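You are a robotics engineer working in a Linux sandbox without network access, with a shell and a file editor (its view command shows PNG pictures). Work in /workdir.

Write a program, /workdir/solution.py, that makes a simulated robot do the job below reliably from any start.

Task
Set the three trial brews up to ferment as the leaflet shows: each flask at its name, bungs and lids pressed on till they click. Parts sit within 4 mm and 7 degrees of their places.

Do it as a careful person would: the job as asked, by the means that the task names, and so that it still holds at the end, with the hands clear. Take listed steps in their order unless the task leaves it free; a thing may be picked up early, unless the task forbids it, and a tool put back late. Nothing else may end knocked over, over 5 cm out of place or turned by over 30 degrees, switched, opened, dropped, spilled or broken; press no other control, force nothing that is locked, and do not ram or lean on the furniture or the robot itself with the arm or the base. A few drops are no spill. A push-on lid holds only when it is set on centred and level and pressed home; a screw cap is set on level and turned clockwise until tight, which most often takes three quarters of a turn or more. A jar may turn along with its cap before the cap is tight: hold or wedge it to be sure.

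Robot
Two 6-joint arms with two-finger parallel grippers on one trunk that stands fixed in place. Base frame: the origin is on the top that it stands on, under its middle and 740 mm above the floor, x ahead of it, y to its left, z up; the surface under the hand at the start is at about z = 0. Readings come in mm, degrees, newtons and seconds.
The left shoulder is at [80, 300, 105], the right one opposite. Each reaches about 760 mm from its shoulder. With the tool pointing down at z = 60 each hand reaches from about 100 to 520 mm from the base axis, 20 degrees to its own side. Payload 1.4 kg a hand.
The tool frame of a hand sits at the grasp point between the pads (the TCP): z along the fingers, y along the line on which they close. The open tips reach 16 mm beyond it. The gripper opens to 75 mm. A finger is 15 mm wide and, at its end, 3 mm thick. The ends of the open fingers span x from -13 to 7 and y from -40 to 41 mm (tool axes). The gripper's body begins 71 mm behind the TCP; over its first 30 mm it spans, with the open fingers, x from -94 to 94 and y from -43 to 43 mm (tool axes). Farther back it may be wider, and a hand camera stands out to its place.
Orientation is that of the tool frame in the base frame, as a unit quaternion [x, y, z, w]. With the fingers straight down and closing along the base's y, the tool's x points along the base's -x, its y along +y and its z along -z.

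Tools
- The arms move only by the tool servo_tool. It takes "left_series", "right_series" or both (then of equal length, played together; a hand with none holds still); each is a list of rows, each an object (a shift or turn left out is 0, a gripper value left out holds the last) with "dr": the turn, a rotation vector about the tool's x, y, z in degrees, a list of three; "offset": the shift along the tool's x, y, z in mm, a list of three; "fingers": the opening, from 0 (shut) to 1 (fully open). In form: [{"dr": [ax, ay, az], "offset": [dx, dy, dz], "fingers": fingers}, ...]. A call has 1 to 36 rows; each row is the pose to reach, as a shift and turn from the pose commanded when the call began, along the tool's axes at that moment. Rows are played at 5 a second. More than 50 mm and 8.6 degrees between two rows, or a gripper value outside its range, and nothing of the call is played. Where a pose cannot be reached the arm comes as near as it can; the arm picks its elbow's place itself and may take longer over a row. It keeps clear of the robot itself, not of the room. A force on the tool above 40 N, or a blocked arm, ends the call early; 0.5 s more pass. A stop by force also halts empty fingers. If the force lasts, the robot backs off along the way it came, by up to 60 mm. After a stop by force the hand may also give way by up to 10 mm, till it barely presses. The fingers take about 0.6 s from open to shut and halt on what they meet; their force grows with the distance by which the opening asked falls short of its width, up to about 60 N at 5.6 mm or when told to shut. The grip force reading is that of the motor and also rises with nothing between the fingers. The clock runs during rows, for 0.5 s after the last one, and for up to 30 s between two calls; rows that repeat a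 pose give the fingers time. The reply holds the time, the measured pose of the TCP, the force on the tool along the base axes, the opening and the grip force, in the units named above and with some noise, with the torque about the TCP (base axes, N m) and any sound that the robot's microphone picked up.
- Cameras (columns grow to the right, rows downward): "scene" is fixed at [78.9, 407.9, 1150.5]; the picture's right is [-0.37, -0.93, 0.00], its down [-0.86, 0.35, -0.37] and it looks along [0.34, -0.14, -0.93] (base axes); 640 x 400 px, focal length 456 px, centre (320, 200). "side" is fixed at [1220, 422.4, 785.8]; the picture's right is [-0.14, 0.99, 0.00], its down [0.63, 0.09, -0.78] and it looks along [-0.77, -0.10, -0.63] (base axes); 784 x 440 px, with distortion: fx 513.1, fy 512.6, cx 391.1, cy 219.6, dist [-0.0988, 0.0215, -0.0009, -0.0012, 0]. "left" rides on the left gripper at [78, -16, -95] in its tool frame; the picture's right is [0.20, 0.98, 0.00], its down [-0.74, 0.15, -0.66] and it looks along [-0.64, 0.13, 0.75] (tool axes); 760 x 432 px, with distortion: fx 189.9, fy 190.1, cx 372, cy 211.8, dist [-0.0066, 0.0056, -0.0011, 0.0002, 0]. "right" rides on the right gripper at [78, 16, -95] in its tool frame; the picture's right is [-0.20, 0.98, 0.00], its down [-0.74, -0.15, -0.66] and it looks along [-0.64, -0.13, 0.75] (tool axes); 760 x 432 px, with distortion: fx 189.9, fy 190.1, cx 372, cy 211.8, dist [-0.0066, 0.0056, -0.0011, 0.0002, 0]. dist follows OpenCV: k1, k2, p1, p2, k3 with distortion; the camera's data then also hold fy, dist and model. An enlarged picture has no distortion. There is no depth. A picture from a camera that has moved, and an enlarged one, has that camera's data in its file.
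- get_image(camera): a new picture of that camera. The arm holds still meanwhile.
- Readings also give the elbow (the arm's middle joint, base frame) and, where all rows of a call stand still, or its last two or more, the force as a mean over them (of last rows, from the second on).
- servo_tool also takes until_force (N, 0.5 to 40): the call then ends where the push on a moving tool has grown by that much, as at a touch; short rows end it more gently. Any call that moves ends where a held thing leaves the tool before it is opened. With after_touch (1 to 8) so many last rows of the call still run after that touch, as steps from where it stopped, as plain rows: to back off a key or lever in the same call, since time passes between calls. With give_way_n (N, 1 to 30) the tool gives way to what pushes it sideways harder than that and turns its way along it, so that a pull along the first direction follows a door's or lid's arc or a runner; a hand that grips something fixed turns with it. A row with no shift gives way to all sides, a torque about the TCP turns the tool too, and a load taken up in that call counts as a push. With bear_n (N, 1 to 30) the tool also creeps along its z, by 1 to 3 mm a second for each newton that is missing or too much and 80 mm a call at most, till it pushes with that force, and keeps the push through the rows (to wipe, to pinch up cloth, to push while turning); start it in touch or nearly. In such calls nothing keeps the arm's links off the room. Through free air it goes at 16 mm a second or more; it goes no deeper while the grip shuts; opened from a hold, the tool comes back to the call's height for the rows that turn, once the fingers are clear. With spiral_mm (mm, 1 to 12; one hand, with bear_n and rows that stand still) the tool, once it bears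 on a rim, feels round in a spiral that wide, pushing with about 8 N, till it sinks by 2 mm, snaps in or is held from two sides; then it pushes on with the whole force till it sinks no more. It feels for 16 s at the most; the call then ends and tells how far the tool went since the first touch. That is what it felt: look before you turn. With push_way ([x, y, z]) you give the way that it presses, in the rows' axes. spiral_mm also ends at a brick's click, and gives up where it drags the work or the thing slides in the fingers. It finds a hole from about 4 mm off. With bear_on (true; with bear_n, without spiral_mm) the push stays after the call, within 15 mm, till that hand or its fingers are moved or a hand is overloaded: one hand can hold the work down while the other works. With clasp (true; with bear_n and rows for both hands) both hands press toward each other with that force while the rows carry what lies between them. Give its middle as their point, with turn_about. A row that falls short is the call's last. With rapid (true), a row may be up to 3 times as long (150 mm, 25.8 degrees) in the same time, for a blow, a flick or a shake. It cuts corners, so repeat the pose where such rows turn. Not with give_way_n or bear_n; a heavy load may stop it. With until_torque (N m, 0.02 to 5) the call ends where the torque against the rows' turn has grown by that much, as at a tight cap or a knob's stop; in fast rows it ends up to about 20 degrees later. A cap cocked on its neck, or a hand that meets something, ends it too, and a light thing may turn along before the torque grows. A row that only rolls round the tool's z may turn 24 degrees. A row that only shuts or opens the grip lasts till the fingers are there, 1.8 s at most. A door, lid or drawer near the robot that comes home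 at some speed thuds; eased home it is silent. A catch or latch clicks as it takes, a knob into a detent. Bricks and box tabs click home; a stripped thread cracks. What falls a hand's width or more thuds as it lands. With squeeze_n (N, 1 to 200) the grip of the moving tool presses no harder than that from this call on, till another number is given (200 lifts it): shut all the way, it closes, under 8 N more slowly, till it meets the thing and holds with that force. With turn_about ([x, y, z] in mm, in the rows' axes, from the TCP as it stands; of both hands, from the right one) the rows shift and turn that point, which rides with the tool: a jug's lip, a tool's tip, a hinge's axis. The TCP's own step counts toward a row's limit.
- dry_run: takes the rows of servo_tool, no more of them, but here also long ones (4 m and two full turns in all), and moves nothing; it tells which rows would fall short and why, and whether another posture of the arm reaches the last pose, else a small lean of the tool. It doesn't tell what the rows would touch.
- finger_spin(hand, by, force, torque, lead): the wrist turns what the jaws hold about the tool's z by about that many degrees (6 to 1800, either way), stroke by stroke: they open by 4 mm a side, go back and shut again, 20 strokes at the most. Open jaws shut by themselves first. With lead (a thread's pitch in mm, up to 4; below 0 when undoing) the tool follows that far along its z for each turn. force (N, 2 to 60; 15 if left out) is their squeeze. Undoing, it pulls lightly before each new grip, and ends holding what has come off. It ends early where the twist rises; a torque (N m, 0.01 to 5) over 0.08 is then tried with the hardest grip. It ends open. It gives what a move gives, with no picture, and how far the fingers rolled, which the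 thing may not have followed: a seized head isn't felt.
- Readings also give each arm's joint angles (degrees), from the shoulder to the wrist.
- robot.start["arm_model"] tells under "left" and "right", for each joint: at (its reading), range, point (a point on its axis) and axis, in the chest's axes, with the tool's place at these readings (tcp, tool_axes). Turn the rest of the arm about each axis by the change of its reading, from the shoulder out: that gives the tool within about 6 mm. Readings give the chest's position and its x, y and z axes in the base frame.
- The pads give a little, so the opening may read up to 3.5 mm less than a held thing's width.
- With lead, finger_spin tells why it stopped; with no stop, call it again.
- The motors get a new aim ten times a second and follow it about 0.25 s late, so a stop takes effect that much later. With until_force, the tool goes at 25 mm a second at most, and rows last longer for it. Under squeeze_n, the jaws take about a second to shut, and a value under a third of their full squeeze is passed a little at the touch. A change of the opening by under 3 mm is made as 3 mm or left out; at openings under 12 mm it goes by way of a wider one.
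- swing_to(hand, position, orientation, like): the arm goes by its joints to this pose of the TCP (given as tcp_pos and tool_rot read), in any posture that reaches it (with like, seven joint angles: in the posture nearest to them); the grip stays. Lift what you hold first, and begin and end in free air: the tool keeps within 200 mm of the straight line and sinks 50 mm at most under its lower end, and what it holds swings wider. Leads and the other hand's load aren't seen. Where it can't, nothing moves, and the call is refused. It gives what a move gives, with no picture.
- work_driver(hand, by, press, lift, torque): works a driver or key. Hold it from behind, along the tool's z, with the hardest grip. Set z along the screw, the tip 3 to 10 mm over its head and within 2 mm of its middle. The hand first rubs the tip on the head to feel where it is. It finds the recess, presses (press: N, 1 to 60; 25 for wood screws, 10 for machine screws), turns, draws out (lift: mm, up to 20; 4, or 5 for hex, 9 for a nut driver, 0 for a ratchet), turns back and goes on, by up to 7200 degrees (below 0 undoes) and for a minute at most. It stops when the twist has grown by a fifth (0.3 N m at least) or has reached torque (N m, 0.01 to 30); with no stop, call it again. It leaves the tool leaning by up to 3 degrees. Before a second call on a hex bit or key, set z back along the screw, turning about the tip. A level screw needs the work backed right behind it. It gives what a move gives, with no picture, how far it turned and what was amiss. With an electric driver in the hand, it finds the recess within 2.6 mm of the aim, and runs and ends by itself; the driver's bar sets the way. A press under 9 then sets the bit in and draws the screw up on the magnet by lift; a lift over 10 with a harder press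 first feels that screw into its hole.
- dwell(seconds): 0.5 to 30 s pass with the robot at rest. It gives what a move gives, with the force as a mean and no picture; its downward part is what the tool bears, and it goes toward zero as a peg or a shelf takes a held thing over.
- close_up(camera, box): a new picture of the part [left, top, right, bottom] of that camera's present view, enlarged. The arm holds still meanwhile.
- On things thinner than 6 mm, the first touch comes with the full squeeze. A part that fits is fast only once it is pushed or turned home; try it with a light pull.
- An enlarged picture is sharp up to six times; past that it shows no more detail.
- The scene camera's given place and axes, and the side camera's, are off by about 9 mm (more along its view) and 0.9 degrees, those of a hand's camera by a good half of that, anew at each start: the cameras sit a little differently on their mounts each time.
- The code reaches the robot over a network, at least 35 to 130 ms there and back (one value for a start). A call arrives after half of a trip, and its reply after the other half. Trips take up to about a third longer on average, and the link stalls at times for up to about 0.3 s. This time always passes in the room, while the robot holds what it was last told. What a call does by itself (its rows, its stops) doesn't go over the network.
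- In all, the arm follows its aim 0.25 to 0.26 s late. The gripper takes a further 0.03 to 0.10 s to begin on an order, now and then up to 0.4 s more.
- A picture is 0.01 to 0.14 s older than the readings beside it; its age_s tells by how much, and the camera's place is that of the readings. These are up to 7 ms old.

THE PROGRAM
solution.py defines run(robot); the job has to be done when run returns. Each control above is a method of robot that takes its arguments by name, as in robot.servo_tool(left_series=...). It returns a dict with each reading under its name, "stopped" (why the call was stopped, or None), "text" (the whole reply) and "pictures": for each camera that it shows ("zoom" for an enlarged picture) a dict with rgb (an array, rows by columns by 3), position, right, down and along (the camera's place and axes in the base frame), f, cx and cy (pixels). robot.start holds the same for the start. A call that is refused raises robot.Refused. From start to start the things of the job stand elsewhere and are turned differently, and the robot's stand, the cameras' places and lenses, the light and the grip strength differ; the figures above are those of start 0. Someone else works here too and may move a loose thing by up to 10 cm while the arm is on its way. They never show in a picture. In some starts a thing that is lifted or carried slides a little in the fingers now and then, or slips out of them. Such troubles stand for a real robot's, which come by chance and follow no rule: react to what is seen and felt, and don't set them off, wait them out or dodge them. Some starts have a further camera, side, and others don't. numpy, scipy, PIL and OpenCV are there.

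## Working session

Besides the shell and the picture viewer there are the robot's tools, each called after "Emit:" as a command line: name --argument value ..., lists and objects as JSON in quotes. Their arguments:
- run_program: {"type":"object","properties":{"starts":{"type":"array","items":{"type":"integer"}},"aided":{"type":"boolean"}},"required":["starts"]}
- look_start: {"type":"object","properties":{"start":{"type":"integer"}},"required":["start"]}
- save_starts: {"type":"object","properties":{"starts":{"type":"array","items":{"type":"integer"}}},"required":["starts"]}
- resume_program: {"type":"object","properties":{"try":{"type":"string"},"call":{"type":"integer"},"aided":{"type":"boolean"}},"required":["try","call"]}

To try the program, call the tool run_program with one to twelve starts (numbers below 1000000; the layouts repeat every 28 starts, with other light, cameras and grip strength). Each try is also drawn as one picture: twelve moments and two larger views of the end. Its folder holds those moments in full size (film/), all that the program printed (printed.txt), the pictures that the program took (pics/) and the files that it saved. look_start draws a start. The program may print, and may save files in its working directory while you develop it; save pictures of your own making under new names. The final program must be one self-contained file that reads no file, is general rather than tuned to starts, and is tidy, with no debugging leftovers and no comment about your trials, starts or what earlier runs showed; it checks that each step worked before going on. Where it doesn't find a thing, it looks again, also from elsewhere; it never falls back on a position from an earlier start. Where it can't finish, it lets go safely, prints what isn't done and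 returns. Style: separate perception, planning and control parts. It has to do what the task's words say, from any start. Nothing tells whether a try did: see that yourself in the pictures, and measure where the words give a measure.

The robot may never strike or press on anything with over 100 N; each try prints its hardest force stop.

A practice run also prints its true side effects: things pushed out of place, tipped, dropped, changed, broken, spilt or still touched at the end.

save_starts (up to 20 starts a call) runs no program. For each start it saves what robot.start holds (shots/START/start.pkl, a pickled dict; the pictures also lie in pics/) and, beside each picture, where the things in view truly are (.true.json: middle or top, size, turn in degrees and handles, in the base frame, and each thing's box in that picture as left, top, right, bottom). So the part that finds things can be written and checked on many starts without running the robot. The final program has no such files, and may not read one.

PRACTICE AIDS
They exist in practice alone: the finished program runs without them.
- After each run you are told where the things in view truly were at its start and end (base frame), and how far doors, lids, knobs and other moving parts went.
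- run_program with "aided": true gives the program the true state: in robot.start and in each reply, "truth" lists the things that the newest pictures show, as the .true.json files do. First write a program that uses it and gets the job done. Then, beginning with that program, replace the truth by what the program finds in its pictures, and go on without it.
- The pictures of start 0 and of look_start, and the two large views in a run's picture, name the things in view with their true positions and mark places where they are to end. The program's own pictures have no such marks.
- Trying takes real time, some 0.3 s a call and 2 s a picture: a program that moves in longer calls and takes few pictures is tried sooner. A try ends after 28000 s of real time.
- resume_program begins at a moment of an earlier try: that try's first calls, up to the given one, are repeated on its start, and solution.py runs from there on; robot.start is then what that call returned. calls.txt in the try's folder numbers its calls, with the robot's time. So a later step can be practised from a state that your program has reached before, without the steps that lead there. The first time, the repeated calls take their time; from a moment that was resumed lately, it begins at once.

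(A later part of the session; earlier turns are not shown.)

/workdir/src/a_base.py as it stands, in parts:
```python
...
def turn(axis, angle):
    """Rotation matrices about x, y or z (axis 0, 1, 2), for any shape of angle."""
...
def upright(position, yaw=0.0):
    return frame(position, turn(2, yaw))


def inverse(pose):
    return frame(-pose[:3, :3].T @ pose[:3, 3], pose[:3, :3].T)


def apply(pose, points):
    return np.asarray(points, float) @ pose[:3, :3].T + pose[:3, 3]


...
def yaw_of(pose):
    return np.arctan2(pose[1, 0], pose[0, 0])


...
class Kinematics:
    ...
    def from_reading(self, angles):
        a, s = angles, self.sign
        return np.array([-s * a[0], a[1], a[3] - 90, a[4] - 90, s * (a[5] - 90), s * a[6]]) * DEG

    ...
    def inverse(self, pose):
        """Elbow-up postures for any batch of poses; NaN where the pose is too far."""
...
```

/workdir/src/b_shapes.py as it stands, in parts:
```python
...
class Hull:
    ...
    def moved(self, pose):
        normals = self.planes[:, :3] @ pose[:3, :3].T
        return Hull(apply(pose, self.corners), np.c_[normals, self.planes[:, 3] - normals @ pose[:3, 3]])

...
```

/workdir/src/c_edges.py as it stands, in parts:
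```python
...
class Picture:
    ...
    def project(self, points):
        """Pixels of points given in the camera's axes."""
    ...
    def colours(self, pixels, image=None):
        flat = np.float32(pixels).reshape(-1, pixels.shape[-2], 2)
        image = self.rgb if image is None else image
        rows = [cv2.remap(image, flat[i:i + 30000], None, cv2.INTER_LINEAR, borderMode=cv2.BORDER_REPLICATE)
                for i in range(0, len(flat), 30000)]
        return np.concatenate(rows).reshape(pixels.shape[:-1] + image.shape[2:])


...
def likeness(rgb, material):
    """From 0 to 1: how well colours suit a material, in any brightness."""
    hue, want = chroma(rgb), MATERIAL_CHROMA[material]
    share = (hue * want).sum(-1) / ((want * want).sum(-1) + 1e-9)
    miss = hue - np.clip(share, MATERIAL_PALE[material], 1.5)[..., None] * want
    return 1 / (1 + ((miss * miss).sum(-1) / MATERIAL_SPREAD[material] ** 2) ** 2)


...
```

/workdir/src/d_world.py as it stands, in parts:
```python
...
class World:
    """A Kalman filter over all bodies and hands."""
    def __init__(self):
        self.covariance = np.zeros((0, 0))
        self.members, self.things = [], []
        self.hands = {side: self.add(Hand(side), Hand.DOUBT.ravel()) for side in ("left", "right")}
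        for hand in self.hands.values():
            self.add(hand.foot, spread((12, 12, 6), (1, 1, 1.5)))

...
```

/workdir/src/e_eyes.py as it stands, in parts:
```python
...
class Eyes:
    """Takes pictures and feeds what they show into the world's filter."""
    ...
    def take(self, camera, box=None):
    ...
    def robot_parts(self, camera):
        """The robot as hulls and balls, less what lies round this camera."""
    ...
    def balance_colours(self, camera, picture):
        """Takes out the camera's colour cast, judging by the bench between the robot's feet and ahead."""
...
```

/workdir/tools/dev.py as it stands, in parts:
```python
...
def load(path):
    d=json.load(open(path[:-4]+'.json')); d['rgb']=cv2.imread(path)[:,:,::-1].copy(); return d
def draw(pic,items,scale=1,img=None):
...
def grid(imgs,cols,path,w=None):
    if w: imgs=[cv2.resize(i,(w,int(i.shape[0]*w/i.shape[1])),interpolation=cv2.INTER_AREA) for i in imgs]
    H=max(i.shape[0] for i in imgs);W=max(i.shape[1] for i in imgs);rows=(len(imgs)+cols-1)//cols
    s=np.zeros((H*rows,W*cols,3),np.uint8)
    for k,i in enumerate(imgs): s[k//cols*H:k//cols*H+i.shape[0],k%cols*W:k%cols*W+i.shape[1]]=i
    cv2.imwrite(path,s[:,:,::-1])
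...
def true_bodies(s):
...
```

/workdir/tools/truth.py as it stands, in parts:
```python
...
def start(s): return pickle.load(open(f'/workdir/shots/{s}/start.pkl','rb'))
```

```bash
cd /workdir && cat src/e_eyes.py src/g_plan.py
```

```text
# ======================================================================================
# PERCEPTION: taking pictures and reading things from them
# ======================================================================================

class Camera(Body):
    """A fixed camera, or one that rides on a hand."""

    def __init__(self, name, data, hand):
        self.lens = Picture(data)
        self.mount = self.lens.pose if hand is None else inverse(hand.kinematics.forward(hand.read)) @ self.lens.pose
        self.balance = np.ones(3)
        super().__init__(name, self.mount, hand)

    def sees(self, points):
        return self.lens.contains(apply(inverse(self.pose), points))

    def box_round(self, points, margin):
        """The part of the view that holds these points, with a margin in mm; None if it has none of them."""
        points = apply(inverse(self.pose), points)
        points = points[points[:, 2] > 15]
        if not self.lens.contains(points).any():
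            return None
        pixels, pad = self.lens.project(points), margin * self.lens.focal / points[:, 2:]
        low, high = np.maximum((pixels - pad).min(0), 0), np.minimum((pixels + pad).max(0), self.lens.size)
        half = np.maximum(high - low, self.lens.size / 6) / 2
        middle = np.clip((low + high) / 2, half, self.lens.size - half)
        return [int(v) for v in (*(middle - half), *(middle + half))]


class Group:
    """Several bodies as one shape, in the axes of the first."""

    def __init__(self, bodies, hidden):
        self.bodies, self.hidden = bodies, hidden
        self.poses = [inverse(bodies[0].pose) @ body.pose for body in bodies]

    def outline(self, eye):
        parts = []
        for body, pose in zip(self.bodies, self.poses):
            part = body.shape.outline(apply(inverse(pose), eye))
            part = part.pick(part.seen & ~self.hidden(body, apply(body.pose, part.points)))
            parts.append(Outline(apply(pose, part.points), part.tangents @ pose[:3, :3].T,
                                 part.inward @ pose[:3, :3].T, part.inner, part.outer, True))
        return Outline.join(parts)


class Eyes:
    """Takes pictures and feeds what they show into the world's filter."""

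    GOOD = 0.42          # the share of a thing's edges that must be found

    def __init__(self, robot, world):
        self.robot, self.world = robot, world
        self.rng = np.random.default_rng(0)
        self.cameras = {}
        for name, data in robot.start["pictures"].items():
            hand = world.hands.get(name)
            doubt = spread((3, 3, 6), 0.5) if hand else spread((6, 6, 12), 0.8)
            self.cameras[name] = world.add(Camera(name, data, hand), doubt)
        self.fixed = [camera for camera in self.cameras.values() if camera.parent is None]
        self.fixed.sort(key=lambda camera: camera.pose[2, 2])

    def take(self, camera, box=None):
        if box is None:
            data = self.robot.get_image(camera=camera.kind)["pictures"][camera.kind]
        else:
            data = self.robot.close_up(camera=camera.kind, box=box)["pictures"]["zoom"]
        picture, hand = Picture(data, camera.balance), camera.parent
        if hand is not None:
            read = hand.kinematics.inverse(picture.pose @ inverse(camera.mount))
            if np.abs(read - hand.read).max() < 1.5 * DEG:
                self.world.set_posture(hand, read)
        return picture

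    # ---------------------------------------------------------------- what hides what

    def robot_parts(self, camera):
        """The robot as hulls and balls, less what lies round this camera."""
        hulls, balls = list(MAST), []
        for hand in self.world.hands.values():
            pose = hand.pose
            hulls += [hull.moved(pose) for hull in finger_hulls(hand.opening) + [GRIPPER_BODY]]
            hulls += foot_hulls(hand.kinematics)
            balls.append(hand.balls(hand.posture))
            if camera.parent is not hand:
                own = camera_balls(hand.kinematics)
                balls.append(np.c_[apply(pose, own[:, :3]), own[:, 3]])
        return hulls, np.concatenate(balls)

    def hidden_test(self, camera):
        """A function that tells which points of a body the camera can't see for other things."""
        eye = camera.pose[:3, 3]
        robot_hulls, balls = self.robot_parts(camera)
        things = {thing: thing.hulls() for thing in self.world.things}
        margin = 0.5 if camera.parent else 3.0

        def hidden(body, points):
            length = np.linalg.norm(points - eye, axis=1)
            rays = (points - eye) / length[:, None]
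            along = np.clip(rays @ (balls[:, :3] - eye).T, 0, length[:, None])
            out = (np.linalg.norm(eye + along[..., None] * rays[:, None] - balls[:, :3], axis=2) < balls[:, 3]).any(1)
            for hull in robot_hulls:
                out |= hull.hides(points, eye, margin)
            for thing, hulls in things.items():
                if thing is not body:
                    touching = body is not None and (thing is body.parent or thing.parent is body)
                    for hull in hulls:
                        out |= hull.hides(points, eye, -0.3 if touching else 1.0)
            return out

        return hidden

    def in_view(self, camera, body):
        """The share of a body's edges that the camera would see now."""
        outline = body.shape.outline(apply(inverse(body.pose), camera.pose[:3, 3]))
        points = apply(body.pose, outline.points[outline.seen])
        return np.mean(camera.sees(points) & ~self.hidden_test(camera)(body, points)) if len(points) else 0.0

    # ---------------------------------------------------------------- measuring

    def sight(self, camera, picture, body, shape=None):
        """Fits a body to a picture, without believing it yet."""
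        expected, _ = self.world.relation(body, camera)
        covariance = self.world.doubt(body, camera) + np.diag(spread(0.4, 0.4) ** 2)
        test, pose = self.hidden_test(camera), camera.pose

        def hidden(points):
            return np.zeros(len(points), bool) if shape else test(body, apply(pose, points))

        return EdgeFit(picture, shape or body.shape, expected, covariance, hidden, self.rng).best()

    def believe(self, camera, body, sighting, floor=None):
        """Takes a sighting in, with the errors that a picture has beyond its noise."""
        middle = np.zeros(3) if body.shape is None else body.shape.middle
        ray = apply(inverse(sighting.pose), np.zeros(3)) - middle
        errors = np.diag((spread(0.15, 0.35) if floor is None else floor) ** 2)
        errors[:3, :3] += np.outer(ray, ray) * 0.003 ** 2
        about_middle = adjoint(frame(middle))
        errors = about_middle @ errors @ about_middle.T
        information = np.linalg.solve(np.eye(6) + sighting.information @ errors, sighting.information)
        return self.world.observe(body, camera, sighting.pose, information, sighting.twist, limit=6.5)

    def measure(self, camera, picture, body, least=GOOD):
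        sighting = self.sight(camera, picture, body)
        return sighting is not None and sighting.quality > least and self.believe(camera, body, sighting)

    def close_up(self, camera, bodies, points=None):
        """A picture that just holds these bodies, or these points on them."""
        if points is None:
            points = np.concatenate([apply(body.pose, body.shape.corners) for body in bodies])
        doubt = max(np.sqrt(np.diag(self.world.doubt(body, camera))[:3].max()) for body in bodies)
        box = camera.box_round(points, 5 + 2.5 * doubt)
        return None if box is None else self.take(camera, box)

    def look(self, camera, bodies, points=None):
        """Measures bodies in one close-up; gives those that were seen."""
        picture = self.close_up(camera, bodies, points)
        return [body for body in bodies if picture is not None and self.measure(camera, picture, body)]

    def look_round(self, camera):
        """Measures the things that stand in the camera's whole view, which calibrates it and its arm."""
        picture = self.take(camera)
        eye = camera.pose[:3, 3]
        near = [thing for thing in self.world.things if thing.kind != "leaflet" and not self.held(thing)
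                and thing.shape.size / np.linalg.norm(apply(thing.pose, thing.shape.middle) - eye) > 0.1
                and self.in_view(camera, thing) > 0.3]
        near.sort(key=lambda thing: -thing.shape.size)
        if near and np.diag(self.world.doubt(near[0], camera))[3:].max() > DEG ** 2:
            sighting = self.sight(camera, picture, near[0], Group(near, self.hidden_test(camera)))
            if sighting is None or sighting.quality < 0.35:
                return []
            self.believe(camera, near[0], sighting, spread(3, 0.7))
        return [thing for thing in near if self.measure(camera, picture, thing, 0.5)]

    @staticmethod
    def held(body):
        return isinstance(body.parent, Hand)

    # ---------------------------------------------------------------- setting the cameras up

    def balance_colours(self, camera, picture):
        """Takes out the camera's colour cast, judging by the bench between the robot's feet and ahead."""
        points = self.rng.uniform((60, -350, 0), (560, 500, 0), (4000, 3))
        points = points[camera.sees(points)]
        points = points[~self.hidden_test(camera)(None, points)] if self.world.things else points
        if len(points) < 50:
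            return
        colours = picture.colours(picture.project(apply(inverse(camera.pose), points))[None])[0]
        bench = np.array(MATERIALS["table"][0], float)
        miss = np.linalg.norm(chroma(colours) - chroma(bench), axis=1)
        colour = np.median(colours[miss <= np.percentile(miss, 40)], axis=0)
        for _ in range(3):
            colour = np.median(colours[np.linalg.norm(chroma(colours) - chroma(colour), axis=1) < 0.04], axis=0)
        gain = bench / colour
        camera.balance = camera.balance * np.clip(gain / gain.mean(), 0.75, 1.33)

    def find_fingers(self, camera):
        """Measures how a hand camera sits, from the open fingers in its picture."""
        hand, shape = camera.parent, open_fingers_shape()
        picture = self.take(camera, camera.box_round(apply(hand.pose, shape.corners), 10))
        expected, _ = self.world.relation(hand, camera)
        sighting = EdgeFit(picture, shape, expected, self.world.doubt(hand, camera),
                           lambda points: np.zeros(len(points), bool), self.rng).best()
        return sighting is not None and sighting.quality > 0.55 and self.believe(camera, hand, sighting, spread(0.5, 0.8))


# ======================================================================================
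# PLANNING: clearance
# ======================================================================================

class Fence:
    """The area that the arms keep over: where things and robot stood at first, and some way round,
    but not behind the leaflet, where there may be a wall."""

    def __init__(self, world, robot_points):
        points = np.concatenate([robot_points] + [apply(thing.pose, thing.shape.corners) for thing in world.things])
        lines = ConvexHull(points[:, :2]).equations
        allowance = 250.0
        if world.all("leaflet") and world.all("stand"):
            across = world.one("leaflet").pose[:2, 1]
            back = across * np.sign(across @ (world.one("leaflet").pose[:2, 3] - world.one("stand").pose[:2, 3]))
            allowance = np.where(lines[:, :2] @ back > 0.85, 25.0, allowance)
        self.normals, self.offsets = lines[:, :2], lines[:, 2] - allowance

    def gaps(self, balls):
        return -((balls[..., :2] @ self.normals.T + self.offsets).max(-1) + balls[..., 3]).max(-1)


class Clearance:
    """How near an arm comes to everything else, for batches of tool poses."""

    FAR = 40.0
    FINGER_SKIN = [(s, hull.skin(14)) for s, hull in FINGER_HULLS]
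    BODY_SKIN = GRIPPER_BODY.skin(28)

    def __init__(self, world, hand, opening, places=None, close=(), load=None):
        """places: poses that some things are to be taken at (None: gone); close: things that the
        fingertips, like the table, may come up to; load: points of a held thing in tool axes."""
        self.hand, self.fence, places = hand, world.fence, places or {}
        fingers = np.concatenate([points + (0, s * opening / 2, 0) for s, points in self.FINGER_SKIN])
        points = np.concatenate([fingers, self.BODY_SKIN] + ([] if load is None else [load]))
        self.tool = np.concatenate([np.c_[points, np.zeros(len(points))], camera_balls(hand.kinematics)])
        self.tips = np.zeros(len(self.tool) + len(LINK_BALLS), bool)
        self.tips[:len(fingers)] = bool(close) & (fingers[:, 2] > -45)
        self.own = np.arange(len(self.tips)) < len(self.tool)
        self.obstacles = [(hull, ~np.zeros_like(self.tips)) for hull in MAST]
        for thing in world.things:
            pose = places.get(thing, thing.pose)
            if pose is not None and (thing in places or thing.parent is not hand):
                exposed = ~(self.tips & (thing in close))
                self.obstacles += [(hull.moved(pose), exposed) for hull in thing.shape.hulls]
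        for other in world.hands.values():
            exposed = self.own | (other is not hand)
            self.obstacles += [(hull, exposed) for hull in foot_hulls(other.kinematics)]
            if other is not hand:
                tool = np.concatenate([fingers, self.BODY_SKIN, camera_balls(other.kinematics)[:, :3]])
                self.obstacles.append((Hull(apply(other.pose, tool)), exposed))
                self.other_balls = other.balls(other.posture)

    def gaps(self, poses, postures):
        tool = np.einsum("nij,mj->nmi", poses[:, :3, :3], self.tool[:, :3]) + poses[:, None, :3, 3]
        tool = np.concatenate([tool, np.broadcast_to(self.tool[:, 3:], tool.shape[:2] + (1,))], -1)
        links = self.hand.balls(postures)
        balls = np.concatenate([tool, links], 1)
        centres, radii = balls[..., :3], balls[..., 3]
        gaps = np.where(self.tips, self.FAR, np.minimum(centres[..., 2] - radii, self.FAR))
        for hull, exposed in self.obstacles:
            low, high = hull.corners.min(0), hull.corners.max(0)
            near = exposed & (np.maximum(low - centres, centres - high).max(-1) < radii + self.FAR)
            if near.any():
                gaps[near] = np.minimum(gaps[near], hull.distance(centres[near]) - radii[near])
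        sparse = balls[:, np.r_[0:len(self.tool):6, len(self.tool) - 6:balls.shape[1]]]
        upper_arm = self._ball_gaps(sparse[:, :-len(LINK_BALLS)], links[:, :5]) - 10
        other_arm = self._ball_gaps(sparse, self.other_balls[None]) - 25
        out = np.min([gaps.min(1), upper_arm, other_arm], axis=0)
        return out if self.fence is None else np.minimum(out, self.fence.gaps(sparse))

    @staticmethod
    def _ball_gaps(some, others):
        apart = np.linalg.norm(some[:, :, None, :3] - others[:, None, :, :3], axis=-1)
        return (apart - some[:, :, None, 3] - others[:, None, :, 3]).min((1, 2))

    def judge(self, poses):
        """The gap and the joints' room at each pose; both are below 0 where it can't be reached."""
        postures = self.hand.posture_for(poses)
        room = self.hand.room(postures)
        gaps, reached = np.full(len(poses), -1.0), np.flatnonzero(room > 0)
        for batch in np.array_split(reached, 1 + len(reached) // 200):
            if len(batch):
                gaps[batch] = self.gaps(poses[batch], postures[batch])
        return gaps, room


# ======================================================================================
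# PLANNING: ways through the air
# ======================================================================================

class Router:
    """Finds a way for a tool whose fingers stay level.

    A stance is (bearing, radius, height, heading less bearing, pitch), seen from the arm's foot.
    """

    SCALE = np.array([400.0, 1, 1, 220, 220])
    GAP = 22.0

    def __init__(self, clearance, rng, sway):
        """sway: how far the pitch may stray on the way."""
        self.clearance, self.rng, self.sway = clearance, rng, sway
        self.foot = clearance.hand.kinematics.base

    def stance(self, pose):
        x, y, z = pose[:3, 3] - self.foot
        bearing, heading = np.arctan2(y, x), np.arctan2(-pose[0, 1], pose[1, 1])
        return np.array([bearing, np.hypot(x, y), z, wrap(heading - bearing), np.arctan2(-pose[2, 0], -pose[2, 2])])

    def poses(self, stances):
        bearing, radius, height, swing, pitch = stances.T
        positions = np.c_[radius * np.cos(bearing), radius * np.sin(bearing), height] + self.foot
        return frame(positions, tool_rotation(bearing + swing, pitch))

    def line(self, start, end, step):
        count = int(np.linalg.norm((end - start) * self.SCALE) / step) + 1
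        return start + np.linspace(0, 1, count + 1)[:, None] * (end - start)

    def free(self, stances):
        """Near the way's ends, no more gap and room are asked for than the ends have."""
        gaps, room = self.clearance.judge(self.poses(stances))
        away = np.linalg.norm((stances[:, None] - self.ends) * self.SCALE, axis=-1)
        wanted_gap = np.minimum((self.end_gaps - 1.5 + 0.15 * away).min(1), self.gap)
        wanted_room = np.minimum((self.end_room - DEG + 0.02 * DEG * away).min(1), 3 * DEG)
        return (gaps >= wanted_gap) & (room >= wanted_room)

    def passable(self, start, end):
        return self.free(self.line(start, end, 14)).all()

    def way(self, start, end):
        """The corners of a free way between two poses, as stances."""
        self.ends = np.array([self.stance(start), self.stance(end)])
        self.end_gaps, self.end_room = self.clearance.judge(self.poses(self.ends))
        for self.gap, count in ((self.GAP, 300), (self.GAP, 900), (0.5 * self.GAP, 1200)):
            if self.passable(*self.ends):
                return self.ends
            corners = self._search(np.vstack([self.ends, self._samples(count)]))
            if corners is not None:
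                return self._straighten(corners)
        raise Failure("there is no free way for the arm")

    def _samples(self, count):
        share = np.clip(self.rng.uniform(-0.35, 1.35, (3 * count, 1)), 0, 1)
        scatter = self.rng.standard_normal((3 * count, 5)) * self.rng.uniform(0.1, 1, (3 * count, 1))
        stances = self.ends[0] + share * (self.ends[1] - self.ends[0]) + scatter * (0.35, 130, 0, 0.4, 0.35)
        stances[:, 2] += np.abs(scatter[:, 2]) * 170
        stances[:, 4] = np.clip(stances[:, 4], self.ends[:, 4].min() - self.sway, self.ends[:, 4].max() + self.sway)
        stances = stances[self.clearance.hand.room(self.clearance.hand.posture_for(self.poses(stances))) > 0][:count]
        return stances[self.free(stances)]

    def _search(self, nodes):
        """The shortest and lowest way over a graph whose edges are tested only when they are wanted."""
        scaled = nodes * self.SCALE
        lengths = np.linalg.norm(scaled[:, None] - scaled, axis=-1)
        linked = lengths <= np.sort(lengths, axis=1)[:, [min(14, len(nodes) - 1)]]
        linked[:2] |= lengths[:2] < 200
        costs = lengths * (1 + (nodes[:, None, 2] + nodes[:, 2]) / 600) * (linked | linked.T)
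        passed = set()
        for _ in range(250):
            before = dijkstra(costs, indices=1, return_predecessors=True)[1]
            if before[0] < 0:
                return None
            route = [0]
            while route[-1] != 1:
                route.append(before[route[-1]])
            for a, b in itertools.pairwise(route):
                if (a, b) not in passed and not self.passable(nodes[a], nodes[b]):
                    costs[a, b] = costs[b, a] = 0
                    break
                passed.add((a, b))
            else:
                return nodes[route]
        return None

    def _straighten(self, corners):
        kept = [0]
        while kept[-1] < len(corners) - 1:
            kept.append(next(k for k in range(len(corners) - 1, kept[-1], -1)
                             if k == kept[-1] + 1 or self.passable(corners[kept[-1]], corners[k])))
        return corners[kept]
```

```bash
cd /workdir && cat tools/dev.py tools/lab.py tools/t10.py tools/t15.py tools/truth.py tools/mont.py; ls; ls runs 2>/dev/null; ls shots/0 shots/0/pics
```

```text
import sys,json,pickle,glob,time
exec(''.join(open(f).read() for f in sorted(glob.glob('/workdir/src/[a-y]_*.py'))))
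np.set_printoptions(precision=2,suppress=True,linewidth=180)
def load(path):
    d=json.load(open(path[:-4]+'.json')); d['rgb']=cv2.imread(path)[:,:,::-1].copy(); return d
def draw(pic,items,scale=1,img=None):
    if img is None: img=cv2.resize(np.clip(pic.rgb,0,255).astype(np.uint8),None,fx=scale,fy=scale,interpolation=cv2.INTER_CUBIC)
    for shape,pose,col in items:
        if shape.pieces:
            o=shape.outline(inverse(pose)[:3,3]); P=apply(pose,o.points[o.seen])
        else: P=apply(pose,shape.corners)
        P=P[pic.contains(P)]
        for u in (pic.project(P)+.5)*scale-.5: cv2.circle(img,(int(u[0]*16),int(u[1]*16)),16 if shape.pieces else 64,col,-1,cv2.LINE_AA,4)
    return img
def grid(imgs,cols,path,w=None):
    if w: imgs=[cv2.resize(i,(w,int(i.shape[0]*w/i.shape[1])),interpolation=cv2.INTER_AREA) for i in imgs]
    H=max(i.shape[0] for i in imgs);W=max(i.shape[1] for i in imgs);rows=(len(imgs)+cols-1)//cols
    s=np.zeros((H*rows,W*cols,3),np.uint8)
    for k,i in enumerate(imgs): s[k//cols*H:k//cols*H+i.shape[0],k%cols*W:k%cols*W+i.shape[1]]=i
    cv2.imwrite(path,s[:,:,::-1])
KIND={'flask stand':'stand','cider flask':'cider','plum wine flask':'plum','ginger beer flask':'ginger','catch jar':'water','airlock cup':'cup','airlock float':'float','bored bung':'bung','airlock lid':'lid','airlock holder':'holder','blow-off tube':'tube','leaflet':'leaflet'}
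def true_bodies(s):
    sys.path.insert(0,'/workdir/tools'); from truth import things
    out=[]
    for t in things(s):
        k=KIND[t['name']]; y=t['yaw']*DEG; p=np.array([*t['centre'][:2],t['foot_top_z'][0]])
        if k=='tube': y+=np.pi; p=p-46.3*np.array([np.cos(y),np.sin(y),0])
        out.append((k,upright(p,y)))
    return out
import time, pickle
LOG=[]
def strip(r): return {k:v for k,v in r.items() if k!='pictures'}
class Lab:
    def __init__(s,robot):
        s.robot=robot; s.r=robot.start; s.cmd={}
        for side in ('left','right'):
            s.cmd[side]=(np.array(s.r[side+'_tcp_pos']),Ro.from_quat(s.r[side+'_tool_rot']).as_matrix())
    def call(s,name,tag=None,**kw):
        t=time.time(); r=getattr(s.robot,name)(**kw)
        if 'time_s' in r: s.r=r
        LOG.append(dict(name=name,tag=tag,kw=kw,r=strip(r),cmd=dict(s.cmd),dt=time.time()-t,pics={c:{k:v for k,v in p.items() if k!='rgb'} for c,p in r.get('pictures',{}).items()}))
        return r
    def q(s,side): return from_reading(side,s.r[side+'_joint angles'])
    def swing(s,side,p,R,tag=None):
        a=ik(side,np.array(p,float),R)
        s.cmd[side]=(np.array(p,float),R)
        return s.call('swing_to',tag,hand=side,position=[float(x) for x in p],orientation=[float(x) for x in Ro.from_matrix(R).as_quat()],like=[float(x) for x in to_reading(side,a)])
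    def rows(s,side,poses,fingers=None,tag=None,**kw):
        p0,R0_=s.cmd[side]; rows=[]
        for p,R in poses:
            row=dict(offset=[float(x) for x in R0_.T@(p-p0)],dr=[float(x) for x in np.degrees(Ro.from_matrix(R0_.T@R).as_rotvec())])
            if fingers is not None: row['fingers']=fingers
            rows.append(row)
        s.cmd[side]=poses[-1]
        return s.call('servo_tool',tag,**{side+'_series':rows},**kw)
    def line(s,side,p,R=None,step=30,hold=0,**kw):
        p0,Ra=s.cmd[side]; p=np.array(p,float); R=Ra if R is None else R
        w=Ro.from_matrix(Ra.T@R).as_rotvec()
        n=int(max(1,np.ceil(np.linalg.norm(p-p0)/step),np.ceil(np.degrees(np.linalg.norm(w))/(step/5))))
        return s.rows(side,[(p0+(p-p0)*k/n,Ra@Ro.from_rotvec(w*k/n).as_matrix()) for k in list(range(1,n+1))+[n]*hold],**kw)
    def report(s,side,tag=''):
        p,R=s.cmd[side]; a=ik(side,p,R); q=s.q(side)
        print(tag,'t',s.r['time_s'],'q',np.degrees(q).round(1),'dq',None if a is None else np.degrees(q-a).round(2),'dp',(np.array(s.r[side+'_tcp_pos'])-p).round(1),'F',s.r[side+'_force'],'T',s.r[side+'_ft_torque'],s.r['stopped'] or '')
    def zoom(s,cam,P,half,tag=None):
        c=s.robot.start['pictures'][cam]; d=np.array(P)-c['position']; z=d@c['along']
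        u=c['cx']+c['f']*(d@c['right'])/z; v=c['cy']+c['f']*(d@c['down'])/z; h=half*c['f']/z
        H,W=c['rgb'].shape[:2]
        return s.call('close_up',tag,camera=cam,box=[int(max(0,u-h)),int(max(0,v-h)),int(min(W,u+h)),int(min(H,v+h))])
    def save(s): pickle.dump(LOG,open('log.pkl','wb'))
np.set_printoptions(precision=2,suppress=True,linewidth=200)
exec(open('/workdir/tools/dev.py').read())
D='runs/007_start0/pics/'; LOG=pickle.load(open('runs/007_start0/log.pkl','rb'))
class Fake:
    start=dict(LOG[0]['r']) if 'left_joint angles' in LOG[0]['r'] else None
    def get_image(s,camera): return {'pictures':{camera:load(s.next)}}
    def close_up(s,camera,box): return {'pictures':{'zoom':load(s.next)}}
rb=Fake(); rb.start=pickle.load(open('shots/0/start.pkl','rb'))
W=World()
for side,h in W.hands.items(): h.read=h.kinematics.from_reading(rb.start[side+'_joint angles'])
E=Eyes(rb,W); cam=E.cameras['left']; H=W.hands['left']
for k,T in true_bodies(0): W.things.append(W.add(Body(k,T),spread((.35,.35,.05),(.03,.03,.3))))
W.hands['right'].read=np.radians([-60,-20,0,-60,0,0])
rb.next=D+'110_zoom.png'; print(E.find_fingers(cam),frame_to_twist(inverse(cam.mount)@cam.local))
files=sorted(glob.glob(D+'*_left.png'))[1:]; Q=[]; q=None
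for e in LOG:
    if 'left_joint angles' in e['r']: q=H.kinematics.from_reading(e['r']['left_joint angles']); c=H.kinematics.inverse(frame(*e['cmd']['left']))
    if e['name']=='get_image' and e['kw']['camera']=='left': Q.append((q,c))
S=[]; bel=E.believe
def believe(camera,body,s,floor=None):
    ok=bel(camera,body,s,floor)
    if floor is None and ok: S[-1]['s'].append((W.things.index(body),s.pose,s.twist,s.information,s.quality))
    return ok
E.believe=believe
for i,(f,(q,c)) in enumerate(zip(files,Q)):
    rb.next=f; W.set_posture(H,q); S.append(dict(s=[],cmd=c)); t=time.time()
    if i==0: E.balance_colours(cam,E.take(cam)); print(cam.balance)
    before=H.pose; seen=E.look_round(cam); S[-1]['q']=H.read.copy(); d=frame_to_twist(inverse(before)@H.pose)
    print(f[-12:-9],np.degrees(q).round(),d[:3].round(1),np.degrees(d[3:]).round(1),''.join(b.kind[0] for b in seen),round(time.time()-t,1))
print(np.degrees(H.errors)); print(np.degrees(np.sqrt(np.diag(W.covariance)[H.block])).reshape(-1,6)); print(frame_to_twist(inverse(cam.mount)@cam.local))
pickle.dump((S,[(b.kind,b.local) for b in W.things],cam.mount,cam.local),open('out/cal0.pkl','wb'))
exec(open('/workdir/tools/dev.py').read())
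K=Kinematics('left'); O=pickle.load(open(sorted(glob.glob('runs/*/fr.pkl'))[-1],'rb')); S=np.array([1,1,1,-1,1,1.])
def rq(r):
    q=K.from_reading(r['left_joint angles']); T=K.forward(q); J=K.jacobian(q)
    e=np.r_[np.array(r['left_tcp_pos'])-T[:3,3],Rotation.from_matrix(Rotation.from_quat(r['left_tool_rot']).as_matrix()@T[:3,:3].T).as_rotvec()]; w=1/np.r_[.1,.1,.1,.001,.001,.001]
    return q+np.linalg.solve((J.T*w*w)@J+np.eye(6)/(.04*DEG)**2,(J.T*w*w)@e)
for o in O: o['q']=rq(o['r']); o['e']=np.degrees(o['q']-o['qs'][-1])*S; o['dp']=K.forward(o['q'])[:3,3]-K.forward(o['qs'][-1])[:3,3]
for p in (0,1):
    print('pose',p)
    for n in (1,3,6):
        a=[o for o in O if o['tag']=='appr' and o['p']==p and o['n']==n]; print(' appr',n,np.mean([o['e'] for o in a],0),np.std([o['e'] for o in a],0),np.std([o['dp'] for o in a],0))
    for key in sorted({(o['n'],o['A'],o['h']) for o in O if o['tag']=='dith'}):
        a=[o for o in O if o['tag']=='dith' and o['p']==p and (o['n'],o['A'],o['h'])==key]; print(' dith',key,np.mean([o['e'] for o in a],0),np.std([o['e'] for o in a],0),np.std([o['dp'] for o in a],0))
    for i,o in enumerate(O):
        if o['tag']=='kick' and o['p']==p and o['kick']>0: print(' kick',o['kick'],np.degrees(o['q']-O[i-1]['q'])*S,np.degrees(O[i+1]['q']-o['q'])*S)
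    a=[o for o in O if o['tag']=='ramp' and o['p']==p]; print(np.array([-o['e'] for o in a]).T)
import json,glob,pickle,numpy as np
def things(s):
    out={}
    for cam in ('scene','side','left','right'):
        try: d=json.load(open(f'/workdir/shots/{s}/pics/000_{cam}.true.json'))
        except FileNotFoundError: continue
        for t in d['things']:
            out[(t['name'],tuple(t['centre']))]=t
    return list(out.values())
def start(s): return pickle.load(open(f'/workdir/shots/{s}/start.pkl','rb'))
import sys
from PIL import Image, ImageDraw
out=sys.argv[1]; cols=int(sys.argv[2]); w=int(sys.argv[3]); files=sys.argv[4:]
ims=[Image.open(f).convert('RGB') for f in files]
ims=[im.resize((w,int(im.height*w/im.width)),Image.LANCZOS) for im in ims]
h=max(im.height for im in ims)
rows=(len(ims)+cols-1)//cols
s=Image.new('RGB',(w*cols,h*rows))
for i,im in enumerate(ims):
    ImageDraw.Draw(im).text((4,4),files[i].split('/')[-1],fill=(255,0,255))
    s.paste(im,((i%cols)*w,(i//cols)*h))
s.save(out)
out
pics
runs
shots
solution.py
src
start0
tools
003_start0
004_start0
005_start27
006_start0
007_start0
008_start0
009_start0
010_start0
shots/0:
pics
start.pkl

shots/0/pics:
000_left.json
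000_left.png
000_left.true.json
000_right.json
000_right.png
000_right.true.json
000_scene.json
000_scene.png
000_scene.true.json
000_side.json
000_side.png
000_side.true.json
```

View /workdir/start0/pics/000_scene.png

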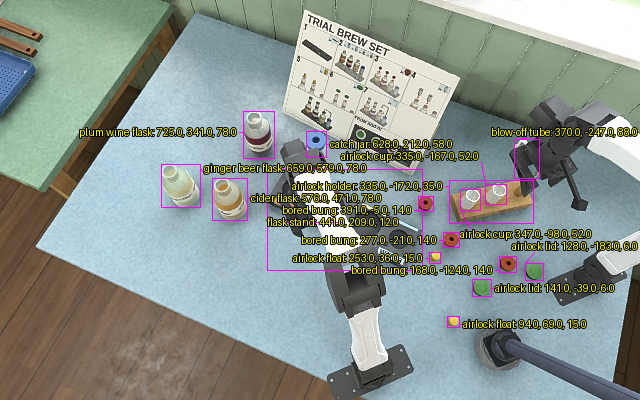

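```bash
cd /workdir && cat > tools/t17.py <<'EOF'
exec(open('/workdir/tools/dev.py').read())
for s in range(28):
    st=pickle.load(open(f'shots/{s}/start.pkl','rb'))
    B=true_bodies(s); d={}
    for k,T in B: d.setdefault(k,[]).append(T)
    f=lambda k:(d[k][0][:2,3].round().astype(int).tolist(),int(np.degrees(yaw_of(d[k][0])))) if k in d else None
    print(s,np.round(st['left_tcp_pos']).astype(int),np.round(st['right_tcp_pos']).astype(int),'stand',f('stand'),'holder',f('holder'),'leaf',f('leaflet'),len(B),'side' in st['pictures'])
EOF
python3 tools/t17.py; python3 - <<'EOF'
import pickle
L=pickle.load(open('/workdir/runs/008_start0/log.pkl','rb'))
for e in L:
    if e['name']=='servo_tool' and 'squeeze_n' in e['kw']: print(e['kw'].get('squeeze_n'), e['r']['left_width'], e['r']['left_finger_force'])
print(L[5]['r'].get('text'))
EOF
grep -h -i "stop" runs/*/printed.txt | head -5
```

```text
0 [399 295 109] [ 297 -246  127] stand ([441, 209], -139) holder ([335, -172], -99) leaf None 16 True
1 [397 296 112] [ 398 -295  119] stand ([235, 326], -88) holder None leaf ([573, 441], -102) 16 True
2 [396 296 113] [ 397 -296  119] stand ([392, 202], -135) holder ([392, -50], -137) leaf None 16 True
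3 [393 295 113] [ 387 -221  119] stand ([403, 304], -132) holder ([346, -7], -125) leaf None 16 True
4 [398 295 113] [ 388 -221  119] stand ([422, 279], -139) holder ([317, -71], -163) leaf None 16 True
5 [397 295 116] [ 394 -295  122] stand ([396, 206], -130) holder ([280, -121], -141) leaf None 16 True
6 [393 296 113] [ 398 -295  119] stand ([388, 223], -129) holder ([382, -63], -135) leaf None 16 True
7 [397 295 110] [ 398 -295  119] stand ([423, 269], -139) holder ([360, -50], -113) leaf None 16 True
8 [398 295 111] [ 397 -295  119] stand ([424, 247], -144) holder ([365, -66], -142) leaf None 16 True
9 [397 295 113] [ 398 -295  119] stand ([451, 250], -146) holder ([389, -33], -128) leaf None 16 True
10 [393 295 114] [ 397 -296  119] stand ([447, 267], -141) holder ([367, -106], -112) leaf None 16 True
11 [397 295 112] [ 398 -295  119] stand ([275, 284], -89) holder None leaf ([605, 298], -89) 16 True
12 [397 295 113] [ 397 -295  119] stand ([428, 236], -136) holder ([330, -83], -103) leaf None 16 True
13 [398 294 104] [ 396 -296  120] stand ([430, 235], -129) holder ([400, -75], -141) leaf None 16 True
14 [397 295 117] [ 306 -296  124] stand ([431, 266], -135) holder ([270, -43], -140) leaf None 16 True
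15 [396 295 118] [ 394 -295  124] stand ([417, 231], -133) holder ([386, -53], -160) leaf None 16 True
16 [396 296 118] [ 305 -296  124] stand ([436, 269], -133) holder ([330, -70], -116) leaf None 16 True
17 [393 295 115] [ 398 -295  119] stand ([443, 260], -142) holder ([333, -92], -157) leaf None 16 True
18 [396 295 112] [ 387 -221  119] stand ([426, 295], -125) holder ([312, -55], -170) leaf None 16 True
19 [394 295 114] [ 389 -220  122] stand ([413, 319], -125) holder ([281, -100], -99) leaf None 16 True
20 [398 295 114] [ 396 -296  121] stand ([434, 287], -117) holder ([275, -100], -125) leaf None 16 True
21 [396 295 108] [ 399 -295  119] stand ([408, 217], -133) holder ([358, -49], -144) leaf None 16 True
22 [216 619 110] [ 398 -296  119] stand ([432, 242], -135) holder ([339, -42], -141) leaf None 16 True
23 [396 295 113] [ 397 -296  119] stand ([385, 221], -126) holder ([360, -90], -131) leaf None 16 True
24 [396 295 116] [ 387 -221  123] stand ([391, 263], -146) holder ([312, -121], -110) leaf None 16 True
25 [396 296 113] [ 396 -296  120] stand ([423, 226], -137) holder ([328, -92], -125) leaf None 16 True
26 [398 295 119] [ 386 -222  125] stand ([447, 273], -132) holder ([236, -60], -125) leaf None 16 True
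27 [398 295 125] [ 292 -376  131] stand ([436, 89], -175) holder None leaf ([551, -296], 175) 16 True
6.04 times; it has an f, cx and cy of its own
taken ['stopped', 'text', 'taken', 'pictures']
z-10 t 128.6 q [ 23.8 -11.8  53.2 -77.5   1.3   0.8] dq [ 0.1  -6.43 -4.06  9.39  0.56 -0.26] dp [-0.8  2.3 36.5] F [-2.8, -0.2, 2.7] T [0.01, 0.13, 0.02] stopped in row 3 (left hand): the force on the tool passed its limit at 44 N (the readings are from after the stop); the commanded pose is now the measured one
```

```bash
cd /workdir && python3 - <<'EOF'
import re
p='src/d_world.py'; s=open(p).read()
s=s.replace("        self.members, self.things = [], []\n","        self.members, self.things = [], []\n        self.fence = None\n")
open(p,'w').write(s)
EOF
cat > src/f_find.py <<'EOF'
# ======================================================================================
# PERCEPTION: finding things whose place isn't known
# ======================================================================================

def ring(radius, height, count=10):
    angles = (np.arange(count) + 0.37 * radius) * 2 * np.pi / count
    return np.c_[radius * np.cos(angles), radius * np.sin(angles), np.full(count, height)]


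def rim(half_length, half_width, height):
    long_sides = [(x, s * half_width, height) for x in np.linspace(-half_length, half_length, 9) for s in (-1, 1)]
    ends = [(s * half_length, y, height) for y in np.linspace(-0.7, 0.7, 4) * half_width for s in (-1, 1)]
    return np.array(long_sides + ends)


class Marks:
    """Points in a thing that show its colour from any side, and points just beside it."""

    def __init__(self, material, inside, beside, darkest=0.0, brightest=9.0, turns=False):
        """darkest, brightest: limits of the colour's brightness, as a share of the bench's."""
        self.material, self.inside, self.beside = MATERIAL_INDEX[material], np.vstack(inside), np.vstack(beside)
        self.darkest, self.brightest, self.turns = darkest, brightest, turns
        self.radius = np.hypot(*self.inside[:, :2].T).max()


MARKS = {
    "leaflet": Marks("paper", [rim(195, 80, 15), rim(195, 45, 120), rim(195, 2, 250)],
                     [rim(230, 115, 0), rim(230, 55, 130), rim(200, 0, 290)], darkest=0.6, turns=True),
    "stand": Marks("dark", [rim(192, 30, 20), rim(192, 52, 12)], [rim(216, 72, 12)], brightest=0.8, turns=True),
    "holder": Marks("wood", [rim(92, 28, 24), rim(60, 28, 10)], [rim(118, 52, 16)], turns=True),
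    "water": Marks("blue", [ring(15, 114), ring(22, 112)], [ring(36, 110, 14)]),
    **{name: Marks(name, [ring(26, 100), ring(12, 96), ring(26, 86), ring(28, 14)], [ring(52, 100), ring(52, 30)])
       for name in BREWS},
    "bung": Marks("red", [ring(10, 27), ring(16, 24)], [ring(29, 20, 14)]),
    "lid": Marks("green", [ring(7, 10), ring(17, 9)], [ring(29, 6, 14)]),
    "float": Marks("yellow", [ring(6, 8, 5), ring(6, 17, 5), ring(6, 26, 5)], [ring(21, 15, 14)]),
}


class Scan:
    """Looks through a whole picture for the colours of things that stand on the bench."""

    AREA = np.stack(np.meshgrid(np.arange(-150, 1050, 7.0), np.arange(-850, 950, 7.0)), -1).reshape(-1, 2)

    def __init__(self, eyes, camera, ignore=()):
        """Leaves out where the robot is in the picture, and the known things but for those to ignore."""
        self.picture, self.rng = eyes.take(camera), eyes.rng
        self.to_camera = inverse(camera.pose)
        self.smooth = cv2.GaussianBlur(self.picture.rgb, (0, 0), 0.6)
        self.bench = likeness(self.smooth, MATERIAL_INDEX["table"])
        brightness = self.smooth.sum(-1)
        self.brightness = brightness / np.percentile(brightness[self.bench >= min(0.7, self.bench.max())], 50)
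        self.covered = np.zeros(brightness.shape, np.uint8)
        hulls, balls = eyes.robot_parts(camera)
        for x, y, z, radius in balls:
            self.cover(np.vstack([ring(radius, 0), ring(0.7 * radius, 0.7 * radius), ring(0.7 * radius, -0.7 * radius)])
                       + (x, y, z))
        for hull in hulls + [hull for thing in eyes.world.things if thing not in ignore for hull in thing.hulls()]:
            self.cover(hull.corners)

    def cover(self, corners):
        corners = apply(self.to_camera, corners)
        if corners[:, 2].min() > 15:
            cv2.fillConvexPoly(self.covered, cv2.convexHull(np.int32(self.picture.project(corners).round())), 1)

    def _maps(self, marks):
        """For each pixel, how well it suits the thing, how well its surroundings, and whether it is seen."""
        own = likeness(self.smooth, marks.material)
        own *= (self.brightness > marks.darkest) & (self.brightness < marks.brightest)
        maps = np.dstack([own, self.bench * (1 - own) - own, np.ones_like(own)]) * (1 - self.covered[..., None])
        maps[[0, -1]] = maps[:, [0, -1]] = 0
        return np.float32(maps)

    def _sample(self, maps, points, spots):
        placed = np.einsum("nij,mj->nmi", turn(2, spots[:, 2]), points) + spots[:, None] * (1, 1, 0)
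        return self.picture.colours(self.picture.project(apply(self.to_camera, placed)), maps).mean(1)

    def _scores(self, maps, marks, spots):
        inside, beside = self._sample(maps, marks.inside, spots), self._sample(maps, marks.beside, spots)
        return inside[:, 0] / (0.3 + 0.7 * inside[:, 2]) * (0.6 + 0.4 * beside[:, 1] / (0.2 + 0.8 * beside[:, 2]))

    def candidates(self, kind, most):
        """The likeliest places for a kind of thing, best first, as (score, pose)."""
        marks = MARKS[kind]
        maps = self._maps(marks)
        seeds = np.c_[self.AREA, np.zeros(len(self.AREA))]
        seeds = seeds[self._sample(maps, np.array([(0, 0, marks.inside[:, 2].mean())]), seeds)[:, 0] > 0.3]
        if not len(seeds):
            return []
        scatter = np.array([0.3 * marks.radius + 3, 0.3 * marks.radius + 3, 0.5 * marks.turns])
        spots = self.rng.permutation(np.repeat(seeds, 1 + 3 * marks.turns, axis=0))[:8000]
        spots[:, 2] = self.rng.uniform(0, np.pi, len(spots)) * marks.turns
        for shrink in (1, 0.6, 0.35, 0.2, 0.1, 0.05):
            scores = self._scores(maps, marks, spots)
            leaders = self._apart(spots, scores, 0.7 * marks.radius + 10, 2 * most + 4)
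            best, best_scores = spots[leaders], scores[leaders]
            spots = np.repeat(best, 150 if marks.turns else 30, axis=0)
            spots = np.vstack([best, spots + shrink * scatter * self.rng.standard_normal(spots.shape)])
        return [(best_scores[k], upright((*best[k, :2], 0), best[k, 2]))
                for k in self._apart(best, best_scores, marks.radius + 12, most)]

    @staticmethod
    def _apart(spots, scores, apart, most):
        kept, scores = [], scores.copy()
        while len(kept) < most and scores.max() > -1:
            kept.append(int(scores.argmax()))
            scores[np.linalg.norm(spots[:, :2] - spots[kept[-1], :2], axis=1) < apart] = -2
        return kept


EOF
cat > tools/t18.py <<'EOF'
exec(open('/workdir/tools/dev.py').read())
class Fake:
    def __init__(s,n): s.start=pickle.load(open(f'shots/{n}/start.pkl','rb'))
    def get_image(s,camera): return s.start
def setup(n):
    rb=Fake(n); W=World()
    for side,h in W.hands.items(): h.read=h.command=h.kinematics.from_reading(rb.start[side+'_joint angles'])
    return rb,W,Eyes(rb,W)
if __name__=='__main__':
  imgs=[]; ST={}
  for n in range(28):
    rb,W,E=setup(n); cam=E.cameras['scene']; E.balance_colours(cam,E.take(cam)); t=time.time(); S=Scan(E,cam); B=true_bodies(n); items=[]; line=f'{n:2d} '
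    for kind,cnt in (('leaflet',1),('stand',1),('holder',1),('water',1),('plum',1),('cider',1),('ginger',1),('bung',3),('lid',2),('float',2)):
        C=S.candidates(kind,cnt+1); T=[T for k,T in B if k==kind]; line+=f' {kind[:2]}'
        for i,(sc,P) in enumerate(C):
            d=min([np.linalg.norm(P[:2,3]-t_[:2,3]) for t_ in T] or [-1]); ok=d<25
            ST.setdefault(kind,[]).append((sc,ok and (d>=0 or i==0)))
            if i<cnt: line+=f' {sc*100:.0f}'+('' if ok else f'!{d:.0f}')
            if i<cnt and sc>.25:
                items.append((SHAPES[kind],inverse(cam.pose)@P,(255,0,255)))
                if ok:
                    for h in SHAPES[kind].hulls: S.cover(h.moved(P).corners)
    print(line,round(time.time()-t,1))
    imgs.append(draw(S.picture,items))
  for k,v in ST.items(): print(k,'true',np.percentile([s for s,o in v if o],[0,20,50]),'false',np.percentile([s for s,o in v if not o] or [0],[50,90,100]))
  grid([imgs[i] for i in map(int,sys.argv[1:])],3,'out/a.png',w=520)
EOF
python3 tools/t18.py 0 1 5 11 20 27
```

```text
 0  le 54 st 64 ho 72 wa 94 pl 28!35 ci 46!398 gi 67!144 bu 99 98 96 li 98 97 fl 100 99 0.9
 1  le 52 st 71 ho 67 wa 94 pl 15!27 ci 53!624 gi 71!132 bu 88 87 87 li 94 93 fl 99 98 0.9
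 2  le 50 st 57!35 ho 87!542 wa 94!27 pl 23!46 ci 68!1023 gi 59!51 bu 98 97 96 li 98 98 fl 100 100 1.0
 3  le 52 st 57 ho 90 wa 93 pl 27 ci 43!378 gi 60!45 bu 91 89 87 li 97 97 fl 100 99 0.9
 4  le 55 st 76 ho 95 wa 93 pl 20!42 ci 48!390 gi 40!28 bu 99 98 97 li 98 97 fl 100 100 0.9
 5  le 53 st 69 ho 95 wa 92 pl 23 ci 41!995 gi 42!125 bu 99 99 99 li 98 98 fl 100 98 0.9
 6  le 55 st 61 ho 85 wa 92 pl 22!31 ci 45!394 gi 64!174 bu 98 93 93 li 98 98 fl 100 99 1.0
 7  le 50 st 71 ho 82 wa 83 pl 22 ci 64!982 gi 67!155 bu 97!25 96 94 li 93 93 fl 100 90 1.0
 8  le 58 st 67 ho 93 wa 95 pl 23!26 ci 45!400 gi 54!128 bu 97 97 96 li 89 87 fl 99 99 1.1
 9  le 50 st 63!31 ho 83!28 wa 95!35 pl 28!55 ci 59!1112 gi 55!166 bu 97 97 95 li 98 97 fl 100 100!26 1.0
10  le 58 st 56!1205 ho 76!1125 wa 95 pl 22!354 ci 58!444 gi 73!129 bu 87 86 82 li 94 93 fl 99 53!298 1.0
11  le 62!30 st 64!29 ho 91 wa 93!28 pl 13!32 ci 50!968 gi 51!216 bu 94!33 91!33 90!32 li 97!35 97!35 fl 99!36 99!34 1.0
12  le 51 st 50!836 ho 79 wa 52 pl 22!46 ci 55!1079 gi 57!1201 bu 92 90 89 li 96 91 fl 100 92 1.1
13  le 48 st 67 ho 82 wa 93 pl 24 ci 51!1011 gi 61!127 bu 97 96 94 li 97 97 fl 99 93 1.0
14  le 53 st 46!256 ho 83 wa 92 pl 28!34 ci 59!994 gi 57!319 bu 98 97 97 li 98 97 fl 100 97 0.9
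15  le 51 st 57 ho 82!25 wa 95 pl 29 ci 52!596 gi 61!141 bu 98!25 97 96 li 98 88 fl 100 100 1.1
16  le 62 st 50!460 ho 93!36 wa 91!26 pl 22 ci 63!679 gi 47!117 bu 96!33 96!36 96!33 li 98!36 97!34 fl 98!35 95!36 1.0
17  le 55 st 63 ho 81!28 wa 93 pl 21!26 ci 59!712 gi 60!129 bu 98 91 86 li 97 97 fl 100 100 1.0
18  le 52 st 71 ho 92!445 wa 93 pl 28!27 ci 57!1025 gi 58!129 bu 99!25 98 96!25 li 98!26 98!26 fl 91 58!282 0.9
19  le 52 st 71 ho 95 wa 68 pl 27 ci 53!1024 gi 58!111 bu 99 99 99 li 98 98 fl 100 49!385 0.9
20  le 57 st 74 ho 85!403 wa 94 pl 26 ci 54!728 gi 69!141 bu 98 97 96 li 98 98 fl 99 80 0.9
21  le 53 st 69 ho 79 wa 93 pl 21!327 ci 49!529 gi 58!172 bu 98 98 98 li 98 98 fl 78 78 0.9
22  le 54 st 69 ho 83 wa 94 pl 27!32 ci 52!939 gi 69!111 bu 99 99 98 li 98 98 fl 100 99 1.0
23  le 51 st 70 ho 83 wa 94 pl 20!41 ci 57!1002 gi 66!146 bu 97 97 97 li 97 96 fl 99 99 1.0
24  le 53 st 68 ho 81 wa pl 24 ci 48!452 gi 64!135 bu 98 97 96 li 98 98 fl 100 100 0.9
25  le 53 st 62!34 ho 81!32 wa 83 pl 29!28 ci 55!926 gi 54!1141 bu 98 98!27 97!26 li 98!28 98!28 fl 99 99!26 1.0
26  le 50 st 61!25 ho 83!407 wa 94 pl 29!33 ci 59!767 gi 58!143 bu 98 97 96 li 98 96 fl 100 100 1.0
27  le 50!26 st 70 ho 83 wa 94!27 pl 28 ci 29!909 gi 68!151 bu 96 96 95 li 97 96 fl 85 85 0.8
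leaflet true [0.48 0.51 0.53] false [0.37 0.45 0.62]
stand true [0.57 0.63 0.69] false [0.49 0.58 0.64]
holder true [0.67 0.79 0.83] false [0.79 0.85 0.93]
water true [0.52 0.92 0.93] false [0.23 0.93 0.95]
plum true [0.15 0.21 0.24] false [0.17 0.28 0.29]Traceback (most recent call last):
  File "/workdir/tools/t18.py", line 25, in <module>
    for k,v in ST.items(): print(k,'true',np.percentile([s for s,o in v if o],[0,20,50]),'false',np.percentile([s for s,o in v if not o] or [0],[50,90,100]))
                                          ~~~~~~~~~~~~~^^^^^^^^^^^^^^^^^^^^^^^^^^^^^^^^^
    return _quantile_unchecked(
        a, q, axis, out, overwrite_input, method, keepdims, weights)
    return _ureduce(a,
                    func=_quantile_ureduce_func,
    ...<5 lines>...
                    overwrite_input=overwrite_input,
                    method=method)
    r = func(a, **kwargs)
    result = _quantile(arr,
                       quantiles=q,
    ...<2 lines>...
                       out=out,
                       weights=wgt)
    slices_having_nans = np.isnan(arr[-1, ...])
                                  ~~~^^^^^^^^^
IndexError: index -1 is out of bounds for axis 0 with size 0
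```

```bash
cd /workdir && cat > tools/t19.py <<'EOF'
exec(open('/workdir/tools/t18.py').read().split("if __name__")[0])
imgs=[]
for n in range(0,28,2):
    rb,W,E=setup(n); cam=E.cameras['scene']; E.balance_colours(cam,E.take(cam)); pic=E.take(cam)
    tj=json.load(open(f'shots/{n}/pics/000_scene.true.json'))['things']
    for name in ('cider flask','plum wine flask','ginger beer flask'):
        t=[t for t in tj if t['name']==name]
        if not t: imgs.append(np.zeros((180,130,3),np.uint8)); continue
        b=t[0]['box']; c=((b[0]+b[2])/2,(b[1]+b[3])/2)
        imgs.append(cv2.resize(cv2.getRectSubPix(np.clip(pic.rgb,0,255).astype(np.uint8),(52,72),c),(130,180),interpolation=cv2.INTER_CUBIC))
grid(imgs,9,'out/a.png')
EOF
python3 tools/t19.py
```

```text
(no output)
```

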